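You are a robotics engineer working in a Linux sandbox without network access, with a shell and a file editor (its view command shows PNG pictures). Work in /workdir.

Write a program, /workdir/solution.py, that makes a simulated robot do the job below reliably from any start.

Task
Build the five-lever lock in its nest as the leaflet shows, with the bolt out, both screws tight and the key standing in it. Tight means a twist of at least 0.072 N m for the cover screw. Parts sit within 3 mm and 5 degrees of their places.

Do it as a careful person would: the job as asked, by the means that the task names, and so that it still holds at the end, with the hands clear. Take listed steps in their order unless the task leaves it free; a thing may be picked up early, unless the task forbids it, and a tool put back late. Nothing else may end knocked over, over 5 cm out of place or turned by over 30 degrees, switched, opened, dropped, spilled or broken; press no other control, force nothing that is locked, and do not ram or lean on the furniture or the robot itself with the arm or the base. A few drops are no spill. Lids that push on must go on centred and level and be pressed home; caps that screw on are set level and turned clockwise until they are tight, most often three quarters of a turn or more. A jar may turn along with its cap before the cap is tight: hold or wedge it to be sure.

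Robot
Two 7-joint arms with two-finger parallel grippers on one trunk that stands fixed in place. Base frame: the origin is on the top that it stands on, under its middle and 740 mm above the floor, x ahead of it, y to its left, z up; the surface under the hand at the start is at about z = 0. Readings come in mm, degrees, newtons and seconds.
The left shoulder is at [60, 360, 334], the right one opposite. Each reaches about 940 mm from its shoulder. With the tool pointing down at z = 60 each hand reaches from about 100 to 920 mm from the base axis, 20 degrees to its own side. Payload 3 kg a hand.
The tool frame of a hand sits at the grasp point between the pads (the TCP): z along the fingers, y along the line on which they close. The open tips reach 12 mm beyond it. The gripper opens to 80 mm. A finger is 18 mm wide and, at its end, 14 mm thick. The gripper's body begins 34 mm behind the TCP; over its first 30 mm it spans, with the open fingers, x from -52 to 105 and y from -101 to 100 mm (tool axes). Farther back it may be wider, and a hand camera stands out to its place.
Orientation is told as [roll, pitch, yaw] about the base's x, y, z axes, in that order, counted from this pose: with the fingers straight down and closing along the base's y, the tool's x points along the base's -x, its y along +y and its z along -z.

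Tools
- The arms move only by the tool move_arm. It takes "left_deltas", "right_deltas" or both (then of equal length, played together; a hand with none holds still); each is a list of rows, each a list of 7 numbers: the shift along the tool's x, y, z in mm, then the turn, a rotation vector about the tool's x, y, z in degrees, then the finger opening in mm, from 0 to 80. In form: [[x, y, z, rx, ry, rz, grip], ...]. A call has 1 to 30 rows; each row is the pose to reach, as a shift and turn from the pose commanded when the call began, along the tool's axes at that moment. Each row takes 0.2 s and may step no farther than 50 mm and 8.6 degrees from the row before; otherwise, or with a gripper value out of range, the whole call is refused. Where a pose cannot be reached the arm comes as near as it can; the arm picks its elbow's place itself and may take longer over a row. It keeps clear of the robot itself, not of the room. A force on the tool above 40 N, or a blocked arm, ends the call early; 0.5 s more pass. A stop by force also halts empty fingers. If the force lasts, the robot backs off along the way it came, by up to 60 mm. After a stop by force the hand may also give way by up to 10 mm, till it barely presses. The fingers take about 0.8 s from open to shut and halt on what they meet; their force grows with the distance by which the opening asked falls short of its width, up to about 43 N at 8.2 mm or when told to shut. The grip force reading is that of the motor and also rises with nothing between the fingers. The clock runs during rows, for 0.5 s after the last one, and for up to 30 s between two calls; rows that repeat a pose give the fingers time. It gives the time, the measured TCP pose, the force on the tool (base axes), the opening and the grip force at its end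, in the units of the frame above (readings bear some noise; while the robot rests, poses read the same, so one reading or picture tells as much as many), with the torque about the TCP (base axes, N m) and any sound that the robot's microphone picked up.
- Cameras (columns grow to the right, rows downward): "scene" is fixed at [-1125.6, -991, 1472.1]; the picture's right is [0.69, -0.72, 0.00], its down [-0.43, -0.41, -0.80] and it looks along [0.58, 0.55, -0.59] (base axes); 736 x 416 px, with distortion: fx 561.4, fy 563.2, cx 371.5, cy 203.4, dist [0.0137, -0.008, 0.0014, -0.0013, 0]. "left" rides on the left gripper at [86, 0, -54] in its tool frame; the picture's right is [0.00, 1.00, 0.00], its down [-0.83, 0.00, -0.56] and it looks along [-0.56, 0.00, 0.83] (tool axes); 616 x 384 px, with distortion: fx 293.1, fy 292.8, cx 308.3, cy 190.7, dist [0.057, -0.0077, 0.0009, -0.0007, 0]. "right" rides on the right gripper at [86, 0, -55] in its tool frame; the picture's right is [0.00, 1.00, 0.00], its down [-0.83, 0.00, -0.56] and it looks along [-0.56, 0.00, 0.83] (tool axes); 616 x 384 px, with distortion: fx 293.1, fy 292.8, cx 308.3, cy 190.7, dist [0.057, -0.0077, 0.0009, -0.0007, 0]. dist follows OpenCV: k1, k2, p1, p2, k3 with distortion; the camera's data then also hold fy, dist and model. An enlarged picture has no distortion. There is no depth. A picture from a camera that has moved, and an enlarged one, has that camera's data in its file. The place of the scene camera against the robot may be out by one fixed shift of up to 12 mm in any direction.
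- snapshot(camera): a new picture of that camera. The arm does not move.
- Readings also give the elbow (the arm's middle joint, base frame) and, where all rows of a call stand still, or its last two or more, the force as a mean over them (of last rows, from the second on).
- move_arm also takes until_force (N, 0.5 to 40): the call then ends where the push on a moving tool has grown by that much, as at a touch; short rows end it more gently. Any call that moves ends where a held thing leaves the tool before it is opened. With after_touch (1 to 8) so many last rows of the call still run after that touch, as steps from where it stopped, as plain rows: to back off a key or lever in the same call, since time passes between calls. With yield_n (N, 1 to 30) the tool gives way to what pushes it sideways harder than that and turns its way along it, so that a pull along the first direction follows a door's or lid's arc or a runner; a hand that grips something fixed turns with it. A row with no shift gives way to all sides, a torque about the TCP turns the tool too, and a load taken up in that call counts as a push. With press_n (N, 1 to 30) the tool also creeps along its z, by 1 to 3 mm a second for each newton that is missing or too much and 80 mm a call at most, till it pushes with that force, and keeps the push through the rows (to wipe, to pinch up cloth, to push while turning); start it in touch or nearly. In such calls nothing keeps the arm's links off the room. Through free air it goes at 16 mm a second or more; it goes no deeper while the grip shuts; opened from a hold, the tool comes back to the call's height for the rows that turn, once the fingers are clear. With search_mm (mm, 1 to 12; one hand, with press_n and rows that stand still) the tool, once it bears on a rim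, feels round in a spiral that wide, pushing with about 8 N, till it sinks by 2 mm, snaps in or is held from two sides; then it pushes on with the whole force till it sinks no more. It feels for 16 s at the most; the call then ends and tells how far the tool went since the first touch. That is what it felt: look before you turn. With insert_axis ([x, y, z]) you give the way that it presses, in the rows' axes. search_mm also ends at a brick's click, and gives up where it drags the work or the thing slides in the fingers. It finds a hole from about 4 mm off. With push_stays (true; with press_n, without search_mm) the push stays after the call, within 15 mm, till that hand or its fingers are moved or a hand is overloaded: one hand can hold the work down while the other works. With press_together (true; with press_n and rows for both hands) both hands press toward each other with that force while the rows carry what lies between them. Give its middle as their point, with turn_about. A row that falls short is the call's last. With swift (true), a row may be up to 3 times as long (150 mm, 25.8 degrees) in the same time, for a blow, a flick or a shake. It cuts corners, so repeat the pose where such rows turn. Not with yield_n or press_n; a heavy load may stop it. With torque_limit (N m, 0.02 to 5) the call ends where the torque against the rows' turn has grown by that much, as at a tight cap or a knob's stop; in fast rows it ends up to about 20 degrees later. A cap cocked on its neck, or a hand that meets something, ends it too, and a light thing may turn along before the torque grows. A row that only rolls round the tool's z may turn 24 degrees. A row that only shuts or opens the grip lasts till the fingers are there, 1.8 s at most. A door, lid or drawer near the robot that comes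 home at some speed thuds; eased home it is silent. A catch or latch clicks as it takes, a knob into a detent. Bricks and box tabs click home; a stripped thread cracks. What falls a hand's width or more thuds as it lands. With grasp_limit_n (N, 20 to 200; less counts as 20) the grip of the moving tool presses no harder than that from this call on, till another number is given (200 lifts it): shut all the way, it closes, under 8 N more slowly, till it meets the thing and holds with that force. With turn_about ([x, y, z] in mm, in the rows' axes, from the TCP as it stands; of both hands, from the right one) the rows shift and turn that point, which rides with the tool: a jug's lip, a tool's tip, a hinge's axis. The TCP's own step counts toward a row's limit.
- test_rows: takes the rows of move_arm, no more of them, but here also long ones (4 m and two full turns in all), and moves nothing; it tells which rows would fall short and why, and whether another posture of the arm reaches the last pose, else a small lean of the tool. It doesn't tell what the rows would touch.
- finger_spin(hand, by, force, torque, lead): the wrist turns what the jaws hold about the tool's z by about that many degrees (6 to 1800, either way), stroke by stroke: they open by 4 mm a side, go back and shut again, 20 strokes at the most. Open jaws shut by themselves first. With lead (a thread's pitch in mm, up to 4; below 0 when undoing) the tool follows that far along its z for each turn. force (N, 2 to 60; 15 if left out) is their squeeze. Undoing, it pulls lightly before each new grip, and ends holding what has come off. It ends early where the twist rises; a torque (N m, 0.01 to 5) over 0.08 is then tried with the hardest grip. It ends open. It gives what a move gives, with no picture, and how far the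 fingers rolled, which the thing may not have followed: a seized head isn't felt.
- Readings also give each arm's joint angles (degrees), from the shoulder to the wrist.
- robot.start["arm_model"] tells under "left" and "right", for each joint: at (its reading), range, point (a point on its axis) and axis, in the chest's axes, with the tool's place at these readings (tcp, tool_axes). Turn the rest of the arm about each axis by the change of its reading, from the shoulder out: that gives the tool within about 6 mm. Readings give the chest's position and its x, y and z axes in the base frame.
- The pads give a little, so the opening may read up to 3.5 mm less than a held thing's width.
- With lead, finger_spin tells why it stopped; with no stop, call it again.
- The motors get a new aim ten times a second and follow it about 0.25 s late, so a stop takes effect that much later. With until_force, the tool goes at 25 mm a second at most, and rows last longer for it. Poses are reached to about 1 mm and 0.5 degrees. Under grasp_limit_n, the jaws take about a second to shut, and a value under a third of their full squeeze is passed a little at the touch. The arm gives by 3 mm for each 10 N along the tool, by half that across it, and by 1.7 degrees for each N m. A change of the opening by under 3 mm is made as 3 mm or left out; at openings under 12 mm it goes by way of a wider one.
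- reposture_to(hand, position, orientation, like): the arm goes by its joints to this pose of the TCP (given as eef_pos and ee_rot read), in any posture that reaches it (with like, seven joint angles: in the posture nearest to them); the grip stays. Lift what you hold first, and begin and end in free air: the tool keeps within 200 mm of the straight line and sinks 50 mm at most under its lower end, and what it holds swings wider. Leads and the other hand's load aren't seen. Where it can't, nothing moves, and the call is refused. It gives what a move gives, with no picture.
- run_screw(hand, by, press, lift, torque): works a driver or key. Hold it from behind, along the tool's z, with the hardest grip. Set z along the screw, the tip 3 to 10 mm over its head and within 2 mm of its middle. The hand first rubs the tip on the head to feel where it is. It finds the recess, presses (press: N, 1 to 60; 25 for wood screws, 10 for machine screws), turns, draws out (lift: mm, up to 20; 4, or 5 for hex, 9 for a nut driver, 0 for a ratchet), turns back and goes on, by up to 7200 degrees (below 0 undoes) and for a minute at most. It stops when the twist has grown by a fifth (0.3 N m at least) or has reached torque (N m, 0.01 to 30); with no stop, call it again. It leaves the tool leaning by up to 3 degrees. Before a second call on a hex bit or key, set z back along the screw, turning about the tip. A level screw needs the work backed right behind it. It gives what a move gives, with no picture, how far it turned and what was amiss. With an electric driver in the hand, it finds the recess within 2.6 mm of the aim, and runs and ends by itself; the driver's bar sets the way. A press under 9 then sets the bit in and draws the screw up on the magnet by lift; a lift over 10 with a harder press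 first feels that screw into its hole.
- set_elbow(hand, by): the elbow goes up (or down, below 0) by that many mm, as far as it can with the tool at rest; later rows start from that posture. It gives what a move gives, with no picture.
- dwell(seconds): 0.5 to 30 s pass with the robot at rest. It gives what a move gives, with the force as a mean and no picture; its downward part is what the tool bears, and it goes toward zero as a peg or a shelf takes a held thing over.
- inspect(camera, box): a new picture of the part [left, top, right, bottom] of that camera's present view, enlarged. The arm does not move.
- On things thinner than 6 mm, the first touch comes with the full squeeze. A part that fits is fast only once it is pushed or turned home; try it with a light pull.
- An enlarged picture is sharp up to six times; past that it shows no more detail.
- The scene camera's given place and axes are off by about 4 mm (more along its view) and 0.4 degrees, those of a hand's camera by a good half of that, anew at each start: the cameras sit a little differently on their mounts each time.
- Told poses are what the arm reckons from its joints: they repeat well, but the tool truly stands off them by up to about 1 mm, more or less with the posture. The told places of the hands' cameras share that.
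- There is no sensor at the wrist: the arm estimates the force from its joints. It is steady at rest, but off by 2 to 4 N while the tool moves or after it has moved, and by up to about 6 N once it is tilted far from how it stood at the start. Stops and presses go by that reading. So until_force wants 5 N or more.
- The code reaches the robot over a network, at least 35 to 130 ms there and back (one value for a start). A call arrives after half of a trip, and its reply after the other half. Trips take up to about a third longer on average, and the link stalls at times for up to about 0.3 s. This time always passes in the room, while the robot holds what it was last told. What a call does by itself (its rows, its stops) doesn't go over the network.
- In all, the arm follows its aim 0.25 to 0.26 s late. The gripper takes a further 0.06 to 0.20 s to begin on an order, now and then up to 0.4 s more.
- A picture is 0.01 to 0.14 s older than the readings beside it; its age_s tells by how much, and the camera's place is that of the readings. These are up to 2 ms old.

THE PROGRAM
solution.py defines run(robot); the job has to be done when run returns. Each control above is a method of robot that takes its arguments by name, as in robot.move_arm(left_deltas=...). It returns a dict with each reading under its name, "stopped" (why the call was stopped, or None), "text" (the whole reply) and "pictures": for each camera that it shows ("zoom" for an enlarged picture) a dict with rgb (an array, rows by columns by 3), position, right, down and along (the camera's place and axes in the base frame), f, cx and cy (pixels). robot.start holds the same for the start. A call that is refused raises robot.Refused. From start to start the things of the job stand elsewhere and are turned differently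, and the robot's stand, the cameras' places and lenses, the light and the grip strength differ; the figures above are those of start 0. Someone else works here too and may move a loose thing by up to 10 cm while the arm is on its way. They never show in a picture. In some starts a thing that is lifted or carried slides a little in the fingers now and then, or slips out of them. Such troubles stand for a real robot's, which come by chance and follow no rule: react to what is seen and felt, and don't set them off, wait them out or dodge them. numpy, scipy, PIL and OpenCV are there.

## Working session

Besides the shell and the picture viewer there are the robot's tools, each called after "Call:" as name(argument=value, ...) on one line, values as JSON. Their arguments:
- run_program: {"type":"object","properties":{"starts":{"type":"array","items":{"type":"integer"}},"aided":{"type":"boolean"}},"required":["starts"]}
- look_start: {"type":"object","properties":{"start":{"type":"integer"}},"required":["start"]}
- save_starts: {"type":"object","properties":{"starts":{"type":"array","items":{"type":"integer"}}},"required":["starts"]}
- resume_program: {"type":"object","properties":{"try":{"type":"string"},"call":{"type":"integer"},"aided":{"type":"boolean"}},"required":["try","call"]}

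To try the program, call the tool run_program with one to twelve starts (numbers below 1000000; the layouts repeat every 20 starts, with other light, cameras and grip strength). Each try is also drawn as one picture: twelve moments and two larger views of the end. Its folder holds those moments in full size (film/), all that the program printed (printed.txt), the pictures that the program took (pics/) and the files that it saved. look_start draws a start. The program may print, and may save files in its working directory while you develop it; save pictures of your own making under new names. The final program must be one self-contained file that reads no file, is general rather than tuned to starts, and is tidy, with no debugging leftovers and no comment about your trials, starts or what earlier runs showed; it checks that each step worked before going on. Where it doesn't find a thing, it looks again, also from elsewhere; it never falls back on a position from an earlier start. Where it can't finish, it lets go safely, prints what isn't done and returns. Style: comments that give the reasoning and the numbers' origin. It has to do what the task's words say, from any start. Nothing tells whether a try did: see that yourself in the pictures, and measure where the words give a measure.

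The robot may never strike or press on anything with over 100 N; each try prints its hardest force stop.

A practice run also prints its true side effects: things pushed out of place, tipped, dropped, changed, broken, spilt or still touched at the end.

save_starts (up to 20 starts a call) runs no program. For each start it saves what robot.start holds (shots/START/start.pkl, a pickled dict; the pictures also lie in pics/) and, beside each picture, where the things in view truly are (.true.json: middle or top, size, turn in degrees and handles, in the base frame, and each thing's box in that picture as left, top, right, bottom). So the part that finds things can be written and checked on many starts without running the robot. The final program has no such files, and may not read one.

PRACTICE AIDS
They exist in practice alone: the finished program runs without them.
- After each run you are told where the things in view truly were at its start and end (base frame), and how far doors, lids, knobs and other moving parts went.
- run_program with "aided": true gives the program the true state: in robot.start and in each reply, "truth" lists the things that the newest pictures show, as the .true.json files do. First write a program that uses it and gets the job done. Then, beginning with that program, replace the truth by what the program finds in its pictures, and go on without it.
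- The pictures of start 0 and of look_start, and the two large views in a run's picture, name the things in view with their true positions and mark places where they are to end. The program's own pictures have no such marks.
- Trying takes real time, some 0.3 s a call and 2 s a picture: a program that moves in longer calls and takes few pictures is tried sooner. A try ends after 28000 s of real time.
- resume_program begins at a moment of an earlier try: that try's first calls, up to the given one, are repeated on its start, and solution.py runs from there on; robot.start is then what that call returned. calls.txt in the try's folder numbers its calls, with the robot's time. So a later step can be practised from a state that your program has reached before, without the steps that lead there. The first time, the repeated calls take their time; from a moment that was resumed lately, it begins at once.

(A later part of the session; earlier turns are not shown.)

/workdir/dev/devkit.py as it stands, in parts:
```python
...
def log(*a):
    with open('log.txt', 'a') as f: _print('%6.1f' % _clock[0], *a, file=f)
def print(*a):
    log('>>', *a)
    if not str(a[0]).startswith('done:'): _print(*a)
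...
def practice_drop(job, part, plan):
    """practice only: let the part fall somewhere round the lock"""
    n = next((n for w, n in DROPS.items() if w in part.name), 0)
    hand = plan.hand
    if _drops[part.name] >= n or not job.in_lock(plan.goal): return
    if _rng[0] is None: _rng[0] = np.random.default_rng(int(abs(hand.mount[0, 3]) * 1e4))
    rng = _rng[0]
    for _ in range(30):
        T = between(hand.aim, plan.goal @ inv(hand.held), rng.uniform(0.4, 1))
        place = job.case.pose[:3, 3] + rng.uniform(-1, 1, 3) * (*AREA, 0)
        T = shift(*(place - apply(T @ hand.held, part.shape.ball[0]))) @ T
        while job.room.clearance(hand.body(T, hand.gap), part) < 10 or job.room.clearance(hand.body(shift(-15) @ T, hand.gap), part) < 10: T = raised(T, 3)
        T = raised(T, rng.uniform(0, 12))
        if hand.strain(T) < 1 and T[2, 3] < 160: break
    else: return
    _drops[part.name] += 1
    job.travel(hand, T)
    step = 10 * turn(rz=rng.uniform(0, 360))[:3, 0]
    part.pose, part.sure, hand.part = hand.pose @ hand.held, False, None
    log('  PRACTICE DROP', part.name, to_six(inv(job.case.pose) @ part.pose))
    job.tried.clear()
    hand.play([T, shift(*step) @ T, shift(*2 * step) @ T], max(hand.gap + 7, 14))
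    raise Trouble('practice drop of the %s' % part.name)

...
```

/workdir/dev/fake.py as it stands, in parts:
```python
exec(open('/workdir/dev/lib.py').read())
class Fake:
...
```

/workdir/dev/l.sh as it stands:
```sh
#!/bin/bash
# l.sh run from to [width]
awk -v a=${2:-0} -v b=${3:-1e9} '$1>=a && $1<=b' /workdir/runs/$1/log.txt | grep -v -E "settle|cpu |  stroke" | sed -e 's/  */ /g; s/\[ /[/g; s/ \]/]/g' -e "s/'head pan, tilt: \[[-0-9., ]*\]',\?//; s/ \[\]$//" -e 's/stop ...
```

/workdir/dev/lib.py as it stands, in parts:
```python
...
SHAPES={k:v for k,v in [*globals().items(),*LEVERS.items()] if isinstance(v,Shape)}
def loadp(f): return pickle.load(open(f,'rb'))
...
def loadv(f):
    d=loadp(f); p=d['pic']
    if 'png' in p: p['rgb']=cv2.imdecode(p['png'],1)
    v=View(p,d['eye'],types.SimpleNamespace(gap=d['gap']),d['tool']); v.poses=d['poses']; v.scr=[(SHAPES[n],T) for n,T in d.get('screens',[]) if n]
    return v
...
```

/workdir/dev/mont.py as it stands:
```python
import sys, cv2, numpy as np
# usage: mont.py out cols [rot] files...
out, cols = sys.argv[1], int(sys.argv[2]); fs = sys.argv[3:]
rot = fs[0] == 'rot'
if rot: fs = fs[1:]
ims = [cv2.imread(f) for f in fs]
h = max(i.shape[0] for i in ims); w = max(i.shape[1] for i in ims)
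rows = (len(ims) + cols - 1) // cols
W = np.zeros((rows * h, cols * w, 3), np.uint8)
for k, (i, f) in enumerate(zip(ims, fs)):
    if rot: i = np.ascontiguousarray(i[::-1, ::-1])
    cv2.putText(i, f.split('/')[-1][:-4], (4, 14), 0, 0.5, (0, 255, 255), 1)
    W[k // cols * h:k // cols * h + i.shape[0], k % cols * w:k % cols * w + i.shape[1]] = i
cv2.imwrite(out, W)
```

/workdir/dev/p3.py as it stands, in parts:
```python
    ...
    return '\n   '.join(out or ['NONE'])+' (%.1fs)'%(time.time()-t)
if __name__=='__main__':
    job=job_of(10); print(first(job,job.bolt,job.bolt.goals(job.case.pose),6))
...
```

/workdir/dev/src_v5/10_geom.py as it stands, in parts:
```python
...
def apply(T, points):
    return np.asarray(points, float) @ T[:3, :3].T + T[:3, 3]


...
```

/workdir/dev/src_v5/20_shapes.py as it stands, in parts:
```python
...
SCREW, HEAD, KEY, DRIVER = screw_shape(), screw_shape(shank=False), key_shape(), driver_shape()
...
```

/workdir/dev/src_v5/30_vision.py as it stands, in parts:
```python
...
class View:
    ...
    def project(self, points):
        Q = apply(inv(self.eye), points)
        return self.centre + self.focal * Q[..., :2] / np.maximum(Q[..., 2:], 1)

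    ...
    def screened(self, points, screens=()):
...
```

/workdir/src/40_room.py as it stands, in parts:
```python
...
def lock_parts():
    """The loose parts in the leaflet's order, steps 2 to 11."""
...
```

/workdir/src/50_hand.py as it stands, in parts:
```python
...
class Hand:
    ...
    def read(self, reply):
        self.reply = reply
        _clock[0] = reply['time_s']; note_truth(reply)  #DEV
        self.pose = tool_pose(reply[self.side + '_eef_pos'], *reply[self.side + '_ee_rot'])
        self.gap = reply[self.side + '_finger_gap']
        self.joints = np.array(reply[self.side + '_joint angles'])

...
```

Call:
run_program(starts=[137,138], aided=true)

```text
start 137: the program ran to its end; ended at 3199 s after 1609 calls; force stops 0; side effects: none; picture: runs/051_start137/film.png
truly, at the start (base frame, mm): deadbolt middle [98.0, -94.0, 9.0], turned 158.0 degrees; red-dot lever middle [310.0, 148.0, 13.0], turned 2.0 degrees; green-dot lever middle [310.0, 317.0, 13.0], turned -3.0 degrees; white-dot lever middle [310.0, 91.0, 13.0], turned 1.0 degrees; blue-dot lever middle [310.0, 263.0, 13.0], turned -1.0 degrees; black-dot lever middle [310.0, 204.0, 13.0], turned 3.0 degrees; keyhole curtain middle [404.0, -71.0, 9.0], turned -91.0 degrees; lock cover middle [339.0, -337.0, 7.0], turned -78.0 degrees; lever key middle [266.0, -423.0, 41.0], turned -90.0 degrees; cover screw middle [193.0, -165.0, 4.0], turned 119.0 degrees; leaflet middle [594.0, 120.0, 133.0], turned -98.0 degrees; stock carton middle [650.0, -490.0, 45.0], turned -95.0 degrees; yellow screwdriver middle [461.0, -238.0, 15.0], turned -97.0 degrees; lock case middle [303.0, -52.0, 20.0], turned -90.0 degrees
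truly, at the end (base frame, mm): deadbolt middle [316.0, -38.0, 20.0], turned -90.0 degrees; white-dot lever middle [320.0, -63.0, 20.0], turned -88.0 degrees; blue-dot lever middle [321.0, -63.0, 22.0], turned -88.0 degrees; black-dot lever middle [418.0, -115.0, 1.0], turned -137.0 degrees; lock cover middle [243.0, -42.0, 28.0], turned -90.0 degrees; lever key middle [441.0, -40.0, 3.0], turned -35.0 degrees; lock case middle [303.0, -52.0, 20.0], turned -90.0 degrees; yellow screwdriver middle [461.0, -238.0, 15.0], turned -97.0 degrees; leaflet middle [594.0, 120.0, 133.0], turned -98.0 degrees; steel stool middle [200.0, 0.0, -415.0], turned 110.0 degrees; brass padlock middle [303.0, -768.0, 9.0], turned -82.0 degrees; key packet middle [413.0, -775.0, 9.0], turned -96.0 degrees; white box inner wall middle [353.0, -916.0, 2.0], turned to -0.0 degrees (shut 90.0, open 0.0); white box wall top middle [353.0, -945.0, 2.0], turned to -0.0 degrees (shut 90.0, open 0.0)
truly, parts that move: white box inner wall turns from 90 (shut) to 0 (open) degrees: -0 at the start, -0 to -0 on the way, -0 at the end; white box wall top turns from 90 (shut) to 0 (open) degrees: -0 at the start, -0 to -0 on the way, -0 at the end
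practice drop of the bolt
no hand can grasp the bolt
the fingers met something above the bolt
the fingers met something above the bolt
the fingers met something above the bolt
the bolt slipped out of the fingers
practice drop of the bolt
practice drop of the red lever
practice drop of the green lever
the fingers did not shut on the green lever
the white lever slipped out of the fingers
practice drop of the blue lever
practice drop of the black lever
not found even with help
GAVE UP could not put in the black lever
the curtain is not where it was
practice drop of the curtain
not found even with help
GAVE UP could not put in the curtain
practice drop of the cover
practice drop of the cover
not found even with help
GAVE UP could not put in the cover
practice drop of the screw 1
the screw 1 needs another grasp
practice drop of the screw 1
the screw 1 does not look seated
not found even with help
GAVE UP could not put in the screw 1
no hand can grasp the screw 2
no hand can grasp the screw 2
no hand can grasp the screw 2
no hand can grasp the screw 2
no hand can grasp the screw 2
no hand can grasp the screw 2
no hand can grasp the screw 2
no hand can grasp the screw 2
no hand can grasp the screw 2
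no hand can grasp the screw 2
no hand can grasp the screw 2
no hand can grasp the screw 2
no hand can grasp the screw 2
no hand can grasp the screw 2
GAVE UP could not put in the screw 2
the key slipped out of the fingers
the fingers did not shut on the key
practice drop of the key
the key needs another grasp
practice drop of the key
the key needs another grasp
GAVE UP could not put in the key

start 138: the program ran to its end; ended at 5076 s after 3398 calls; force stops 1, the hardest at 43 N; side effects: none; picture: runs/051_start138/film.png
truly, at the start (base frame, mm): deadbolt middle [174.0, -70.0, 9.0], turned 2.0 degrees; red-dot lever middle [310.0, 248.0, 13.0], turned 2.0 degrees; green-dot lever middle [310.0, 417.0, 13.0], turned -3.0 degrees; white-dot lever middle [317.0, 186.0, 13.0], turned 0.0 degrees; blue-dot lever middle [310.0, 363.0, 13.0], turned -1.0 degrees; black-dot lever middle [310.0, 304.0, 13.0], turned 3.0 degrees; keyhole curtain middle [283.0, -67.0, 9.0], turned -18.0 degrees; lock cover middle [262.0, -165.0, 7.0], turned 89.0 degrees; lever key middle [266.0, -323.0, 41.0], turned -90.0 degrees; cover screw middle [233.0, -405.0, 4.0], turned 109.0 degrees; cover screw middle [187.0, 39.0, 4.0], turned 55.0 degrees; yellow screwdriver middle [508.0, -106.0, 15.0], turned -82.0 degrees; leaflet middle [546.0, 275.0, 133.0], turned -76.0 degrees; lock case middle [303.0, 48.0, 20.0], turned -90.0 degrees; stock carton middle [650.0, -390.0, 45.0], turned -95.0 degrees
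truly, at the end (base frame, mm): lock cover middle [303.0, 48.0, 38.0], turned -90.0 degrees; lever key middle [210.0, 45.0, 3.0], turned -152.0 degrees; cover screw middle [299.0, 53.0, 36.0], turned -167.0 degrees; cover screw middle [334.0, 1.0, 33.0], turned 119.0 degrees; lock case middle [303.0, 48.0, 20.0], turned -90.0 degrees; leaflet middle [546.0, 275.0, 133.0], turned -76.0 degrees; yellow screwdriver middle [508.0, -106.0, 15.0], turned -82.0 degrees; white box inner wall middle [353.0, -816.0, 2.0], turned to -0.0 degrees (shut 90.0, open 0.0); white box wall top middle [353.0, -845.0, 2.0], turned to -0.0 degrees (shut 90.0, open 0.0); white box front wall middle [353.0, -875.0, 2.0], turned to -0.0 degrees (shut 90.0, open 0.0); white box right front ear middle [240.0, -876.0, 2.0], turned to -0.0 degrees (shut 90.0, open 0.0); white box left front ear middle [466.0, -876.0, 2.0], turned to -0.0 degrees (shut 90.0, open 0.0)
truly, parts that move: white box inner wall turns from 90 (shut) to 0 (open) degrees: -0 at the start, -0 to -0 on the way, -0 at the end; white box wall top turns from 90 (shut) to 0 (open) degrees: -0 at the start, -0 to -0 on the way, -0 at the end; white box front wall turns from 90 (shut) to 0 (open) degrees: -0 at the start, -0 to -0 on the way, -0 at the end; white box right front ear turns from 90 (shut) to 0 (open) degrees: -0 at the start, -0 to -0 on the way, -0 at the end; white box left front ear turns from 90 (shut) to 0 (open) degrees: -0 at the start, -0 to -0 on the way, -0 at the end
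practice drop of the bolt
practice drop of the bolt
practice drop of the red lever
practice drop of the green lever
the fingers did not shut on the white lever
practice drop of the white lever
the fingers did not shut on the white lever
practice drop of the blue lever
the fingers did not shut on the blue lever
the blue lever needs another grasp
the blue lever is not where it was
practice drop of the black lever
the fingers did not shut on the black lever
the fingers did not shut on the black lever
the black lever needs another grasp
the black lever needs another grasp
practice drop of the curtain
practice drop of the curtain
practice drop of the curtain
no hand can grasp the curtain
not found even with help
GAVE UP could not put in the curtain
practice drop of the cover
practice drop of the cover
the cover does not look seated
the cover does not look seated
the cover does not look seated
the cover does not look seated
the cover does not look seated
the cover is not where it was
the cover does not look seated
the cover does not look seated
the cover does not look seated
practice drop of the screw 1
practice drop of the screw 1
the screw 1 needs another grasp
practice drop of the screw 2
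practice drop of the screw 2
the screw 2 does not go into its place
the right arm was stopped
the screw 2 does not go into its place
the screw 2 needs another grasp
the screw 2 does not go into its place
the screw 2 does not go into its place
the screw 2 does not look seated
the screw 2 does not look seated
no hand can grasp the screw 2
the screw 2 is not where it was
not found even with help
GAVE UP could not put in the screw 2
practice drop of the key
not found even with help
GAVE UP could not put in the key
```

```bash
cd /workdir; for r in 137 138; do echo "--- $r"; dev/l.sh 051_start$r 0 1e9 150 | grep -E "DROP|FINDER|>> |drag " | grep -v "practice drop" | sed 's/PRACTICE //; s/>> //' | cut -c1-110 | awk '{k=$2 $3 $4 $5; if (k!=p) print; p=k}' | head -75; done
```

```text
--- 137
 74.6 DROP bolt [-28.22 82.59 54.27 0.11 0.25 -58.53]
 88.7 no hand can grasp the bolt
 167.9 drag bolt left [27. 46.77 0.] from [380.59 -24.42 40.56] yaw 0 lean 0
 264.9 the fingers met something above the bolt
 389.4 drag bolt left [54. 0. 0.] from [393.51 -2.69 35.88] yaw 0 lean 0
 455.7 the bolt slipped out of the fingers
 507.6 DROP bolt [72.28 38.43 54.86 -0.36 0.26 -0.57]
 553.1 done: put in the bolt
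 574.9 DROP red lever [78.25 23.54 53.31 -0.08 -0.02 40.38]
 653.4 done: put in the red lever
 673.0 DROP green lever [22.56 -2.25 48.47 -0.09 0.14 21.86]
 685.8 drag green lever right [-0. -21. 0.] from [293.01 -53.72 33.31] yaw 0 lean 25
 874.0 the fingers did not shut on the green lever
 882.6 drag green lever right [-0. -36. 0.] from [288.13 -45.49 29.54] yaw 0 lean 0
 955.1 done: put in the green lever
 972.9 the white lever slipped out of the fingers
1028.5 done: put in the white lever
1047.6 DROP blue lever [-36.41 25.11 53.33 -0.15 0.07 29.54]
1087.1 done: put in the blue lever
1108.1 DROP black lever [39.72 77.74 54.3 0.09 0.1 14.61]
1230.0 not found even with help
1234.3 GAVE UP could not put in the black lever
1234.3 done: put in the black lever
1238.3 the curtain is not where it was
1268.5 DROP curtain [42.3 43.17 53.77 0.07 -0.03 0.74]
1294.5 not found even with help
1300.0 GAVE UP could not put in the curtain
1300.0 done: put in the curtain
1317.6 DROP cover [61.63 42.05 47.51 0.26 0.03 5.09]
1351.6 DROP cover [-14.53 -39.71 53.68 -0.56 6.21 2.46]
1498.7 not found even with help
1507.3 GAVE UP could not put in the cover
1507.3 done: put in the cover
1542.2 DROP screw 1 [69.78 68.42 57. -7.51 28.95 48.95]
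1591.1 the screw 1 needs another grasp
1665.8 DROP screw 1 [31.3 -64.3 57.16 22.13 12.93 -118.11]
1731.5 the screw 1 does not look seated
1907.4 not found even with help
1912.0 GAVE UP could not put in the screw 1
1912.0 done: put in the screw 1
1912.0 no hand can grasp the screw 2
2456.9 GAVE UP could not put in the screw 2
2456.9 done: put in the screw 2
2511.3 the key slipped out of the fingers
2675.2 the fingers did not shut on the key
2710.5 DROP key [97.92 -18.06 24.56 1.36 0.76 -92.13]
2743.2 the key needs another grasp
2816.2 DROP key [-30.51 81.6 37.08 31.13 31.1 -31.22]
2830.0 drag key left [54. 0. 0.] from [341.39 -43.48 48.89] yaw 0 lean 0
2880.7 drag key left [46.77 27. 0.] from [381.46 -44.12 22.87] yaw 0 lean 0
2926.6 drag key left [27. 46.77 0.] from [390.81 -39.54 22.53] yaw 0 lean 0
2973.7 drag key left [0. 54. 0.] from [399.05 -25.14 20.8] yaw 0 lean 0
3020.4 drag key left [27. -46.77 0.] from [399.03 -18.72 17.61] yaw 0 lean 0
3067.3 drag key left [-27. 46.77 0.] from [424.37 -61.99 18.18] yaw 0 lean 0
3114.7 drag key left [46.77 -27. 0.] from [397.98 -16.11 17.79] yaw 0 lean 0
3195.9 the key needs another grasp
3199.2 GAVE UP could not put in the key
3199.2 done: put in the key
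--- 138
 60.1 DROP bolt [-40.28 -34.43 46.43 -0.12 0.29 29.45]
 95.2 DROP bolt [-25.05 57.7 52.48 0.04 0.15 1.29]
 151.0 done: put in the bolt
 169.6 DROP red lever [75.55 44.43 48.32 0.16 0.05 34.83]
 214.1 done: put in the red lever
 247.1 DROP green lever [54.59 -27.56 50.87 0.03 0.12 10.96]
 285.8 done: put in the green lever
 299.9 the fingers did not shut on the white lever
 340.4 DROP white lever [-53.14 -44.11 53.95 -0.09 0.03 46.97]
 369.1 the fingers did not shut on the white lever
 409.8 done: put in the white lever
 429.0 DROP blue lever [-80.86 54.36 38.25 0.51 -0.05 45.53]
 471.3 the fingers did not shut on the blue lever
 501.0 the blue lever needs another grasp
 535.1 the blue lever is not where it was
 546.7 drag blue lever left [27. 46.77 0.] from [382.07 145.26 16.48] yaw 0 lean 0
 665.3 done: put in the blue lever
 685.1 DROP black lever [-41.1 34.9 44.87 0.41 0.14 17.82]
 728.8 the fingers did not shut on the black lever
 738.1 drag black lever left [0. 54. 0.] from [380.26 112.55 18.37] yaw 0 lean 0
 813.4 the fingers did not shut on the black lever
 825.4 drag black lever left [27. -46.77 0.] from [382.25 105.53 19.1] yaw 0 lean 0
 897.5 the black lever needs another grasp
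 901.6 drag black lever right [31.18 -18. 0.] from [393.54 90.98 18.05] yaw 0 lean 0
1003.6 the black lever needs another grasp
1030.8 done: put in the black lever
1047.8 DROP curtain [74.17 -28.85 49.13 0.11 -0.38 1.97]
1115.3 DROP curtain [-52.89 56.72 54.01 -0.02 -0.19 0.1]
1164.8 DROP curtain [-3.8 32.05 44.28 -0.12 0.24 -40.84]
1187.1 no hand can grasp the curtain
1231.6 not found even with help
1235.0 GAVE UP could not put in the curtain
1235.0 done: put in the curtain
1265.8 DROP cover [66.81 -25.86 51.52 -0.06 -0.09 24.45]
1298.4 DROP cover [-3.56 -67.31 55.63 1.18 11.47 6.04]
1467.6 the cover does not look seated
1776.0 the cover is not where it was
1831.7 the cover does not look seated
2002.3 done: put in the cover
2040.4 DROP screw 1 [-97.19 47.38 42.14 -5.79 22.26 51.99]
2147.1 DROP screw 1 [-92.96 -39.24 42.09 -0.18 24.63 -67.96]
2192.2 the screw 1 needs another grasp
2195.5 drag screw 1 right [-27. 46.77 0.] from [253.28 163.35 21.03] yaw 180 lean 0
2490.9 done: put in the screw 1
2526.8 DROP screw 2 [-28.32 87.95 48.06 -5.82 34.05 63.46]
2618.3 DROP screw 2 [-52.19 24.51 65.9 3.97 7.33 -59.46]
2968.3 the screw 2 does not go into its place
3136.5 the right arm was stopped
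3513.5 the screw 2 does not go into its place
3688.1 the screw 2 needs another grasp
3949.5 the screw 2 does not go into its place
4608.0 no hand can grasp the screw 2
4726.4 the screw 2 is not where it was
4889.3 not found even with help
4893.3 GAVE UP could not put in the screw 2
4893.3 done: put in the screw 2
4918.1 DROP key [0.96 -0.25 25.27 0.4 -0.3 0.01]
5075.6 not found even with help
5075.6 GAVE UP could not put in the key
5075.6 done: put in the key
```

```bash
cd /workdir; for r in 137 138; do echo "--- $r"; grep FINDER runs/051_start$r/log.txt | awk '{print $3,$4,($4=="screw"||$5=="lever")?"":""}' | sort | uniq -c | tr '\n' ';'; echo; grep -E "FINDER (FAILED|no)" runs/051_start$r/log.txt | sed 's/  */ /g' | cut -c1-120; grep "^ *[0-9.]* cpu" runs/051_start$r/log.txt | tail -1; done; ls runs/051_start13*/*round*.pkl | wc -l
```

```text
--- 137
      1 FAILED black ;      1 FAILED cover ;      1 FAILED curtain ;      1 FAILED key ;      1 FAILED screw ;      1 ok blue ;      9 ok bolt ;      1 ok cover ;      1 ok curtain ;      7 ok green ;     10 ok key ;      1 ok red ;     15 ok screw ;      1 ok white ;
1218.5 FINDER FAILED black lever 999.0 truth [392. -77. 16.] cpu 44
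1285.5 FINDER FAILED curtain 77.1 truth [391. -95. 9.] cpu 5
1492.8 FINDER FAILED cover 359.9 truth [243. -41. 28.] cpu 77
1896.0 FINDER FAILED screw 1 264.5 truth [325. -93. 22.] cpu 123
2635.2 FINDER FAILED key 999.0 truth [ 266. -423. 41.] cpu 77
2456.9 cpu 1944
--- 138
      3 FAILED curtain ;      1 FAILED key ;      4 FAILED screw ;      7 ok black ;      5 ok blue ;      2 ok bolt ;     11 ok cover ;      1 ok curtain ;      1 ok green ;      1 ok red ;     12 ok screw ;      3 ok white ;
1130.9 FINDER FAILED curtain 86.4 truth [419. 102. 9.] cpu 3
1181.5 FINDER FAILED curtain 44.8 truth [332. 53. 33.] cpu 3
1225.5 FINDER FAILED curtain 44.3 truth [332. 53. 33.] cpu 2
2725.1 FINDER FAILED screw 2 999.0 truth [315. 91. 42.] [334. 1. 33.] cpu 53
3255.3 FINDER FAILED screw 2 999.0 truth [317. 91. 41.] [334. 1. 33.] cpu 38
3636.9 FINDER FAILED screw 2 999.0 truth [318. 90. 40.] [334. 1. 33.] cpu 61
4877.8 FINDER FAILED screw 2 999.0 truth [299. 53. 36.] [334. 1. 33.] cpu 91
5065.3 FINDER FAILED key 999.0 truth [210. 45. 3.] cpu 70
4893.3 cpu 1957
204
```

```bash
cd /workdir; cat > dev/at.py <<'E'
# at.py run time [n] : names of the pictures logged from that time on
import sys,re
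run,t=sys.argv[1],float(sys.argv[2]); n=int(sys.argv[3]) if len(sys.argv)>3 else 1; pat=sys.argv[4] if len(sys.argv)>4 else ''
out=[]
for l in open(f'/workdir/runs/{run}/log.txt'):
    w=l.split()
    if len(w)>1 and re.match(r'[\d.]+$',w[0]) and float(w[0])>=t and re.match(r'\d{3,4}_',w[1]) and pat in w[1]: out.append(f'/workdir/runs/{run}/{w[1]}.jpg')
print(*out[:n])
E
a() { python3 dev/at.py "$@"; }; python3 dev/mont.py /tmp/m.png 3 $(a 051_start137 1108 1 round) $(a 051_start137 1268 1 round) $(a 051_start137 1351 1 round) $(a 051_start137 1731 1 round) $(a 051_start137 2511 1 round) $(a 051_start138 1115 1 round) $(a 051_start138 1164 1 round) $(a 051_start138 2618 1 round) $(a 051_start138 4918 1 round) $(a 051_start137 74 1 round) $(a 051_start137 673 1 round) $(a 051_start137 2816 1 round); python3 -c "
import cv2; im=cv2.imread('/tmp/m.png'); cv2.imwrite('/tmp/m.png',cv2.resize(im,None,fx=.8,fy=.8,interpolation=cv2.INTER_AREA))"
```

```text
(no output)
```

View /tmp/m.png

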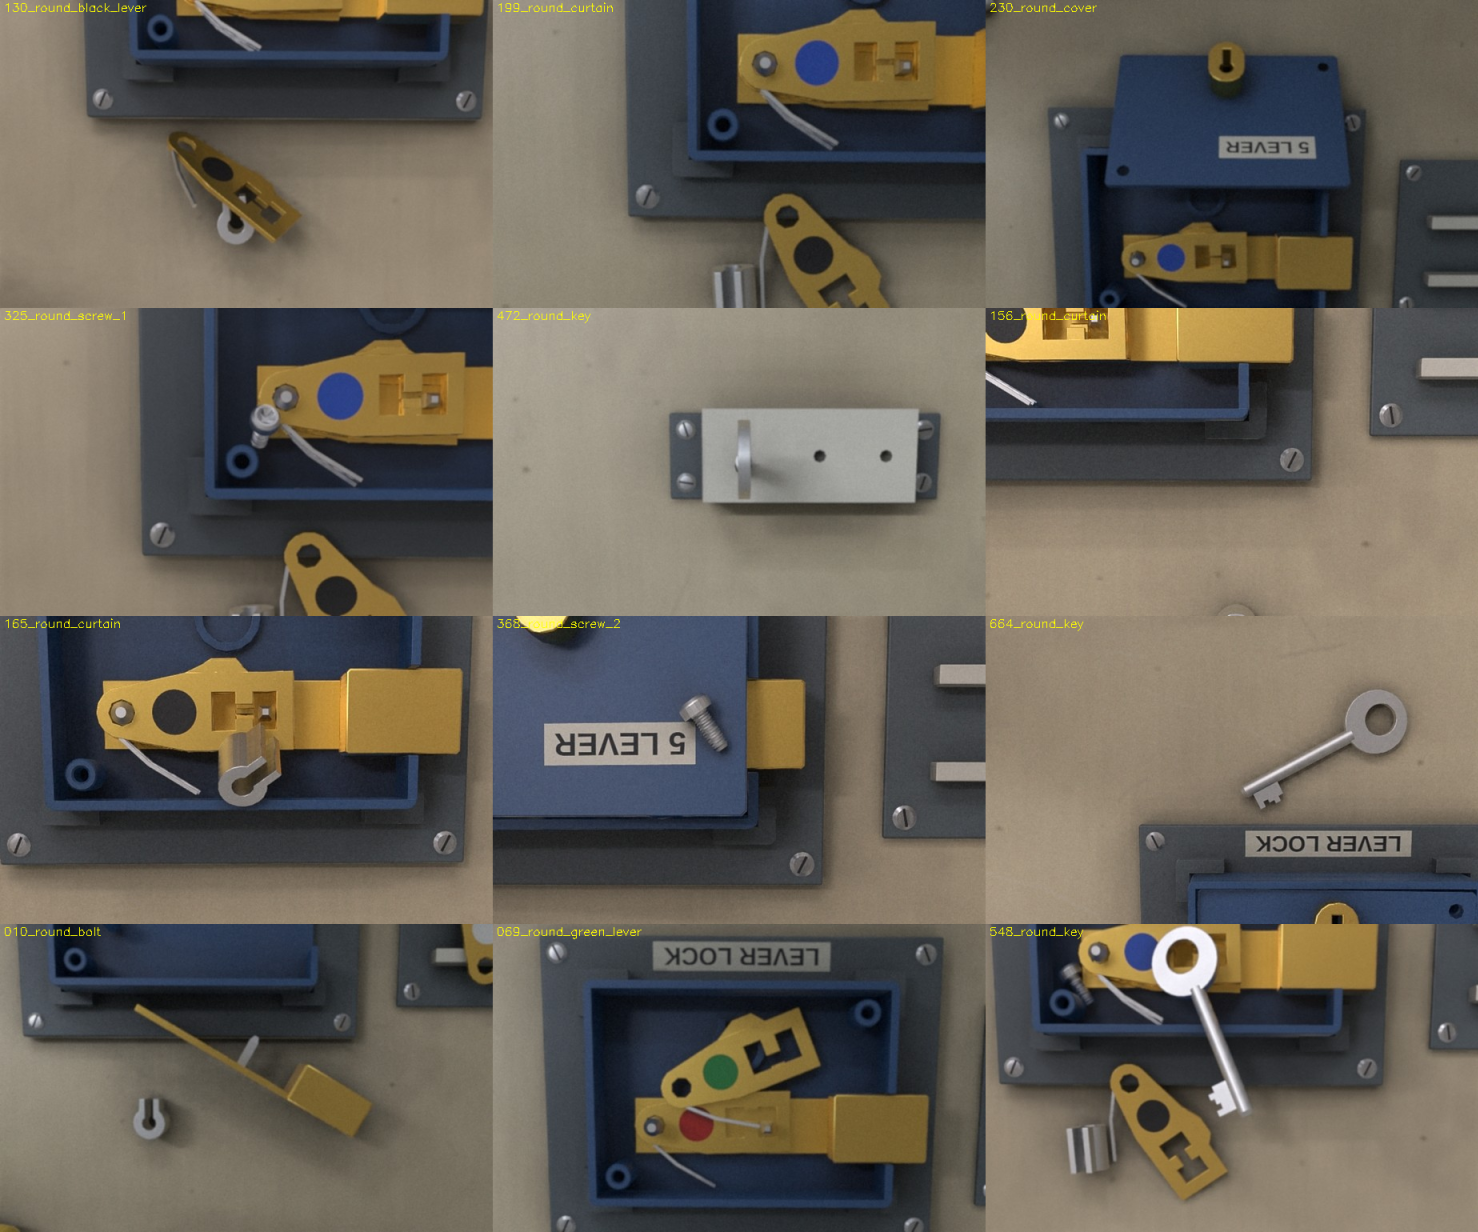

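```bash
cd /workdir; export OPENBLAS_NUM_THREADS=1; dev/l.sh 051_start138 4918 5080 170 | grep -v limber | head -30; cat > dev/ds.py <<'E'
exec(open('/workdir/dev/lib.py').read())
PARTS={p.name:p for g in lock_parts() for p in (g if isinstance(g,list) else [g])}
def dataset(pattern='runs/05*_start*/*round*.pkl'):
    seen=set(); out=[]
    for f in sorted(glob.glob('/workdir/'+pattern),key=lambda f:(os.path.dirname(f),int(os.path.basename(f).split('_')[0]))):
        d=loadp(f)
        if not len(d.get('truth',[])): continue
        name=os.path.basename(f)[:-4].split('round_')[1].replace('_',' ')
        x0,x1,y0,y1=d['area']; v=loadv(f)
        inside=[c for c in d['truth'] if v.inside(v.project(c),12) and x0-15<c[0]<x1+15 and y0-15<c[1]<y1+15 and not v.screened(c[None])[0]]
        if name=='screw 2': inside=[c for c in inside if np.hypot(c[0]-334,c[1]-1)>4]
        if not inside: continue
        key=(os.path.dirname(f),name,tuple((inside[0]/4).round()),round(x1-x0))
        if key in seen: continue
        seen.add(key); out.append((f[14:],name,inside[0],d['area'],v))
    return out
if __name__=='__main__':
    for f,name,c,a,v in dataset(): print(f[9:-4],c,round(a[1]-a[0]),end='; ')
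E
python3 dev/ds.py
```

```text
4918.1 PRACTICE DROP key [0.96 -0.25 25.27 0.4 -0.3 0.01]
4919.5 >> practice drop of the key
4927.9 664_round_key truth [210. 45. 3.]
4927.9 665_key q 0.87 [227.55 11.07 1.83 -88.11 53.84 90.54]
4931.6 666_key_stereo q 0.00 [227.61 10.87 4.05 -89.3 53.73 89.3] flat
4936.0 667_round_key truth [210. 45. 3.]
4936.0 668_key q 0.90 [227.99 11.6 0.8 -87.97 55.93 92.09]
4941.6 669_key_stereo q 0.00 [227.91 11.27 2.08 -89.47 53.57 89.47] flat
4945.7 670_round_key truth [210. 45. 3.]
4945.7 671_key q 0.81 [227.59 10.71 3.48 -88.63 55.86 90.8]
4951.4 672_key_stereo q 0.00 [227.78 10.24 1.99 -89.22 53.8 89.22] flat
4957.8 673_round_key truth [210. 45. 3.]
4957.8 674_key q 0.46 [358.41 16.12 28.29 50.41 -43.33 82.34]
4957.8 675_key q 0.31 [303.54 -16.01 29.17 -92.25 33.74 -142.85]
4957.8 676_key q 0.29 [301.59 -11.56 29.81 109.03 -2.08 111.63]
4957.8 677_key q 0.39 [385.46 27.67 28.23 73.23 54.8 -95.83]
4967.0 678_key_stereo q 0.31 [358.47 15.32 26.18 49.26 -42.29 82.7] TILTED (flat 0.00)
4972.0 679_round_key truth [210. 45. 3.]
4972.0 680_key q 0.32 [292.37 119.65 8.18 129.41 1.78 123.92]
4972.0 681_key q 0.32 [291.95 118.66 5.29 -129.14 -5.71 -124.25]
4972.0 682_key q 0.38 [336.25 63.41 28.91 -72.73 -57.88 -98.]
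4972.0 683_key q 0.28 [292.55 113.36 4.25 -2.56 89.86 -0.71]
4972.0 test left  row 10 (row 10: meets the other arm; short by 60.0 mm
4990.9 684_round_key truth [210. 45. 3.]
4990.9 685_key q 0.50 [253.87 -351.99 3.41 0.97 -1.43 -89.93]
4990.9 686_key q 0.63 [250.29 -338.36 25.54 0.92 0.68 -89.05]
4990.9 687_key q 0.27 [259.54 -343.41 3.8 13.78 -5.72 -83.28]
4990.9 688_key q 0.61 [279.81 -251.96 4.55 31.16 -9.82 -91.04]
4998.3 689_key_stereo q 0.42 [250.65 -338.4 22.13 0.5 0.84 -89.33] flat
4998.3 690_key_stereo q 0.44 [279.79 -251.47 2.46 30.9 -9.59 -91.02] TILTED (flat 0.20)
137/010_round_bolt [375. -21.  17.] 90; 137/016_round_bolt [388.   1.  13.] 90; 137/034_round_bolt [404.  -2.   9.] 90; 137/044_round_bolt [ 340. -126.   42.] 90; 137/055_round_red_lever [ 300. -138.    7.] 90; 137/069_round_green_lever [296. -52.  17.] 90; 137/073_round_green_lever [295. -71.  16.] 90; 137/077_round_green_lever [292. -66.  16.] 90; 137/081_round_green_lever [292. -46.  16.] 90; 137/085_round_green_lever [295. -54.  16.] 90; 137/091_round_green_lever [289. -45.  16.] 90; 137/095_round_green_lever [289. -79.  15.] 90; 137/107_round_white_lever [268.  40.   7.] 90; 137/118_round_blue_lever [331.  12.  32.] 90; 137/130_round_black_lever [392. -77.  16.] 90; 137/135_round_black_lever [392. -77.  16.] 250; 137/142_round_black_lever [392. -77.  16.] 280; 137/183_round_black_lever [392. -77.  16.] 32; 137/191_round_curtain [406. -71.   9.] 90; 137/199_round_curtain [391. -95.   9.] 90; 137/206_round_curtain [391. -95.   9.] 32; 137/217_round_cover [ 347. -140.   27.] 90; 137/222_round_cover [ 347. -140.   27.] 250; 137/230_round_cover [243. -41.  28.] 90; 137/235_round_cover [243. -41.  28.] 250; 137/244_round_cover [243. -41.  28.] 280; 137/296_round_cover [243. -41.  28.] 32; 137/303_round_screw_1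 [ 395. -160.    3.] 90; 137/316_round_screw_1 [203. -90.   3.] 90; 137/325_round_screw_1 [325. -93.  22.] 90; 137/328_round_screw_1 [325. -93.  22.] 280; 137/374_round_screw_1 [325. -93.  22.] 32; 137/377_round_screw_2 [ 186. -366.    3.] 90; 137/453_round_screw_2 [ 186. -366.    3.] 250; 137/472_round_key [ 266. -423.   41.] 90; 137/480_round_key [ 266. -423.   41.] 280; 137/525_round_key [ 266. -423.   41.] 32; 137/539_round_key [ 298. -193.    3.] 90; 137/548_round_key [342. -43.  35.] 90; 137/551_round_key [382. -43.   8.] 90; 137/554_round_key [392. -39.   7.] 90; 137/557_round_key [400. -24.   6.] 90; 137/560_round_key [400. -18.   3.] 90; 137/563_round_key [425. -62.   3.] 90; 137/569_round_key [441. -40.   3.] 90; 138/010_round_bolt [210.  82.   9.] 90; 138/015_round_bolt [210.  82.   9.] 250; 138/028_round_bolt [435.  40.   9.] 250; 138/042_round_red_lever [341.  -5.  34.] 90; 138/053_round_green_lever [277.  16.  34.] 90; 138/064_round_white_lever [317. 182.  13.] 90; 138/069_round_white_lever [225. 115.   5.] 90; 138/085_round_blue_lever [344. 155.   4.] 90; 138/090_round_blue_lever [381. 148.   3.] 90; 138/098_round_blue_lever [382. 148.   1.] 90; 138/101_round_blue_lever [424. 146.   1.] 90; 138/112_round_black_lever [356. 135.   8.] 90; 138/117_round_black_lever [381. 115.   6.] 90; 138/125_round_black_lever [384. 108.   5.] 90; 138/128_round_black_lever [393.  93.   4.] 90; 138/132_round_black_lever [399.  91.   1.] 90; 138/135_round_black_lever [424. 134.   1.] 90; 138/148_round_curtain [274. -27.  17.] 90; 138/160_round_curtain [419. 102.   9.] 32; 138/165_round_curtain [332.  53.  33.] 90; 138/168_round_curtain [332.  53.  33.] 32; 138/180_round_cover [279. -37.  29.] 90; 138/185_round_cover [220.  43.  15.] 90; 138/196_round_screw_1 [148. 101.   3.] 250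; 138/213_round_cover [301.  47.  39.] 90; 138/226_round_cover [302.  46.  40.] 90; 138/324_round_screw_1 [358. 139.   4.] 90; 138/332_round_screw_1 [259. 161.   4.] 90; 138/336_round_screw_1 [256. 172.   8.] 90; 138/345_round_screw_1 [ 257. -117.    4.] 90; 138/360_round_screw_2 [422.  44.   3.] 90; 138/368_round_screw_2 [315.  91.  42.] 90; 138/369_round_screw_2 [315.  91.  42.] 250; 138/372_round_screw_2 [315.  91.  42.] 280; 138/392_round_screw_2 [315.  91.  42.] 32; 138/410_round_screw_2 [316.  89.  40.] 90; 138/411_round_screw_2 [316.  89.  40.] 250; 138/459_round_screw_2 [318.  90.  40.] 90; 138/460_round_screw_2 [318.  90.  40.] 250; 138/461_round_screw_2 [318.  90.  40.] 280; 138/485_round_screw_2 [318.  90.  40.] 32; 138/504_round_screw_2 [317.  94.  38.] 90; 138/505_round_screw_2 [317.  94.  38.] 250; 138/508_round_screw_2 [317.  94.  38.] 280; 138/523_round_screw_2 [318.  94.  39.] 90; 138/524_round_screw_2 [318.  94.  39.] 250; 138/527_round_screw_2 [318.  94.  39.] 280; 138/543_round_screw_2 [277.  82.  41.] 90; 138/555_round_screw_2 [299.  53.  36.] 90; 138/566_round_screw_2 [299.  53.  36.] 280; 138/659_round_screw_2 [299.  53.  36.] 32; 138/664_round_key [210.  45.   3.] 90; 138/667_round_key [210.  45.   3.] 280; 138/710_round_key [210.  45.   3.] 32; 
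```

```bash
cd /workdir; export OPENBLAS_NUM_THREADS=1; cat > /tmp/b.py <<'E'
exec(open('dev/lib.py').read())
v=loadv('runs/051_start138/666_key_stereo.pkl'); T=v.poses[0][1]
P=apply(T,KEY.points)
d=loadp('runs/051_start138/666_key_stereo.pkl')
for n,U in d['screens']:
    if n: print(n,U[:3,3].round(),v.screened(P,[(SHAPES[n],U)]).mean().round(2),end='; ')
print(v.eye[:3,3])
E
python3 /tmp/b.py; dev/l.sh 051_start137 2830 3200 150 | grep -E "plan|stereo|>>|drag|pressed|test|uneasy" | head -40
```

```text
LEAFLET [546. 273.   3.] 0.0; CARTON [ 649. -391.   -0.] 0.0; MAST [0. 0. 0.] 0.0; ARM_FOOT [ 50. 360.   0.] 0.0; ARM_FOOT [  50. -360.    0.] 0.0; NEST [303.  48.   1.] 0.8; SHUT_CASE [303.  48.   1.] 1.0; RACK [308. 301.   0.] 0.0; BLOCK [ 263. -297.    0.] 0.0; DRIVER [ 519. -208.    6.] 0.0; BOLT_HEAD [303.  48.  15.] 0.0; SCREW [303.  46.  56.] 1.0; SCREW [900.   0.   0.] 0.0; [218.36  76.47 297.64]
2830.0 550_key_stereo q 0.70 [374.93 -29.84 43.19 30.61 -99.92 7.6] TILTED (flat 0.37)
2830.0 drag key left [54. 0. 0.] from [341.39 -43.48 48.89] yaw 0 lean 0
2869.6 pressed left [341.4 -43.6 50.2] miss [0. 0. 0.] F [0.1, -2.0, -0.3] gap 0.0 23.3 q [52 23 3 138 -3 19 57] ["TOUCH row 8
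2873.1 dragged left [395.3 -43.1 49.] miss [-0.1 0.5 0.3] F [-1.2, -2.3, -0.5] gap 0.0 23.4 q [47 26 2 131 -2 22 52]
2880.7 553_key_stereo q 0.85 [399.52 -10.91 1.96 46.53 -69.51 44.68] TILTED (flat 0.48)
2880.7 drag key left [46.77 27. 0.] from [381.46 -44.12 22.87] yaw 0 lean 0
2915.8 pressed left [381.5 -44.4 25.] miss [0. 0. 0.] F [0.7, -1.1, 0.1] gap 0.0 24.0 q [47 29 4 132 -6 19 55] ["TOUCH row 6
2919.4 dragged left [428. -16.4 23.3] miss [-0.27 1. -0.2] F [-1.2, -2.6, -2.0] gap 0.0 23.7 q [41 31 4 130 -5 20 49]
2926.6 556_key_stereo q 0.80 [409.85 -6.49 3.18 44.57 -74.03 46.8] TILTED (flat 0.70)
2926.6 drag key left [27. 46.77 0.] from [390.81 -39.54 22.53] yaw 0 lean 0
2962.1 pressed left [391.2 -39.4 23.4] miss [0. 0. 0.] F [1.1, -0.8, -0.6] gap 0.0 21.8 q [44 30 5 131 -8 19 56] ["TOUCH row 8
2965.6 dragged left [417.1 7.9 21.6] miss [-1.1 0.53 -0.3] F [0.5, -3.3, -0.2] gap 0.0 21.7 q [38 29 5 134 -8 17 50]
2973.7 559_key_stereo q 0.90 [418.07 8.14 2.56 45.48 -75.51 46.67] TILTED (flat 0.78)
2973.7 drag key left [0. 54. 0.] from [399.05 -25.14 20.8] yaw 0 lean 0
3009.8 pressed left [399.4 -25.5 21.7] miss [0. 0. 0.] F [-1.1, -0.3, 0.4] gap 0.0 24.0 q [40 30 7 132 -10 18 56] ["TOUCH row 7
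3013.3 dragged left [398.9 29.2 20.4] miss [-0.5 0.7 0.2] F [-0.5, -1.8, -0.9] gap 0.0 24.3 q [36 26 6 140 -10 14 52]
3020.4 562_key_stereo q 0.84 [420.1 12.82 2.08 43.84 -81.88 43.99] flat
3020.4 drag key left [27. -46.77 0.] from [399.03 -18.72 17.61] yaw 0 lean 0
3057.3 pressed left [398.8 -18.9 18.2] miss [0. 0. 0.] F [1.1, -0.9, 0.4] gap 0.0 21.9 q [39 30 7 133 -12 18 57] ["TOUCH row 7
3060.9 dragged left [425.9 -65.1 18.3] miss [0.1 0.57 1.6] F [-1.8, 0.9, 4.8] gap 0.0 22.0 q [40 35 8 122 -11 24 57]
3067.3 565_key_stereo q 0.89 [446.16 -30.85 2.9 38.34 -84.86 48.78] TILTED (flat 0.80)
3067.3 drag key left [-27. 46.77 0.] from [424.37 -61.99 18.18] yaw 0 lean 0
3103.4 pressed left [424.6 -62.2 18.3] miss [0. 0. 0.] F [1.6, -1.4, 1.9] gap 0.0 23.8 q [40 35 8 123 -12 23 58] ["TOUCH row 7
3107.0 dragged left [397.6 -15.7 17.8] miss [0. -0.27 1.] F [2.1, -1.9, 1.3] gap 0.0 24.4 q [39 30 7 134 -13 17 58]
3114.7 568_key_stereo q 0.86 [419.63 15.13 2.69 43.15 -82.16 42.99] flat
3114.7 drag key left [46.77 -27. 0.] from [397.98 -16.11 17.79] yaw 0 lean 0
3151.5 pressed left [397.8 -16.1 18.] miss [0. 0. 0.] F [1.4, -1.4, 0.2] gap 0.0 24.2 q [38 30 8 134 -12 17 57] ["TOUCH row 7
3155.1 dragged left [443.8 -42.8 17.5] miss [-0.77 0.3 1.] F [-1.7, 1.3, 5.1] gap 0.0 24.1 q [37 35 8 123 -12 23 55]
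3162.0 571_key_stereo q 0.88 [461.61 -9.94 2.44 42.83 -82.41 42.56] flat
3162.0 plan key left hold (0, 0, 63.1) pitch 10 yaw -125 -> 150 lean 10 cost 8.1 room 1.7 2.2 [372.95 -259.03 3. -23.51 -87.75 -23.51]
3195.9 >> the key needs another grasp
3199.2 >> GAVE UP could not put in the key
3199.2 >> done: put in the key
```

```bash
cd /workdir; ls; wc -l src/*; ls dev; cat dev/mk.sh; ls runs | tail -20
```

```text
__pycache__
dev
pics
runs
shots
solution.py
src
start0
    89 src/10_geom.py
   339 src/20_shapes.py
   276 src/30_vision.py
   293 src/40_room.py
   286 src/50_hand.py
   366 src/60_find.py
   564 src/70_job.py
  2213 total
at.py
ba.py
ba2.py
ba3.py
ba_case.py
base.py
c1.py
c2.py
c3.py
case_g.pkl
d1.py
d2.py
devkit.py
ds.py
e1.py
e10.py
e11.py
e12.py
e13.py
e14.py
e2.py
e3.py
e4.py
e5.py
e6.py
e7.py
e8.py
e9.py
ed.py
fake.py
fitp.py
h1.py
hand_over.py
heads.py
l.sh
lib.py
mk.sh
mont.py
p1.py
p2.py
p3.py
p4.py
p5.py
p6.py
rect.py
src_v0
src_v1
src_v2
src_v3
src_v4
src_v5
state
t1.py
t2.py
t3.py
t4.py
t5.py
t6.py
t7.py
t8.py
t9.py
vis.py
w1.py
w2.py
x1.py
x1a.py
x2.py
xlib.py
#!/bin/bash
# dev build: sources with their #DEV lines, and the helpers
cd /workdir; cat src/[1-7]*.py dev/devkit.py "$@" > solution.py; python3 -m py_compile solution.py
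047_start121
047_start124
047_start126
047_start129
047_start130
048_start124
049_start127
049_start128
049_start131
049_start132
049_start133
049_start134
049_start140
049_start144
050_start128
050_start133
050_start135
050_start136
051_start137
051_start138
```

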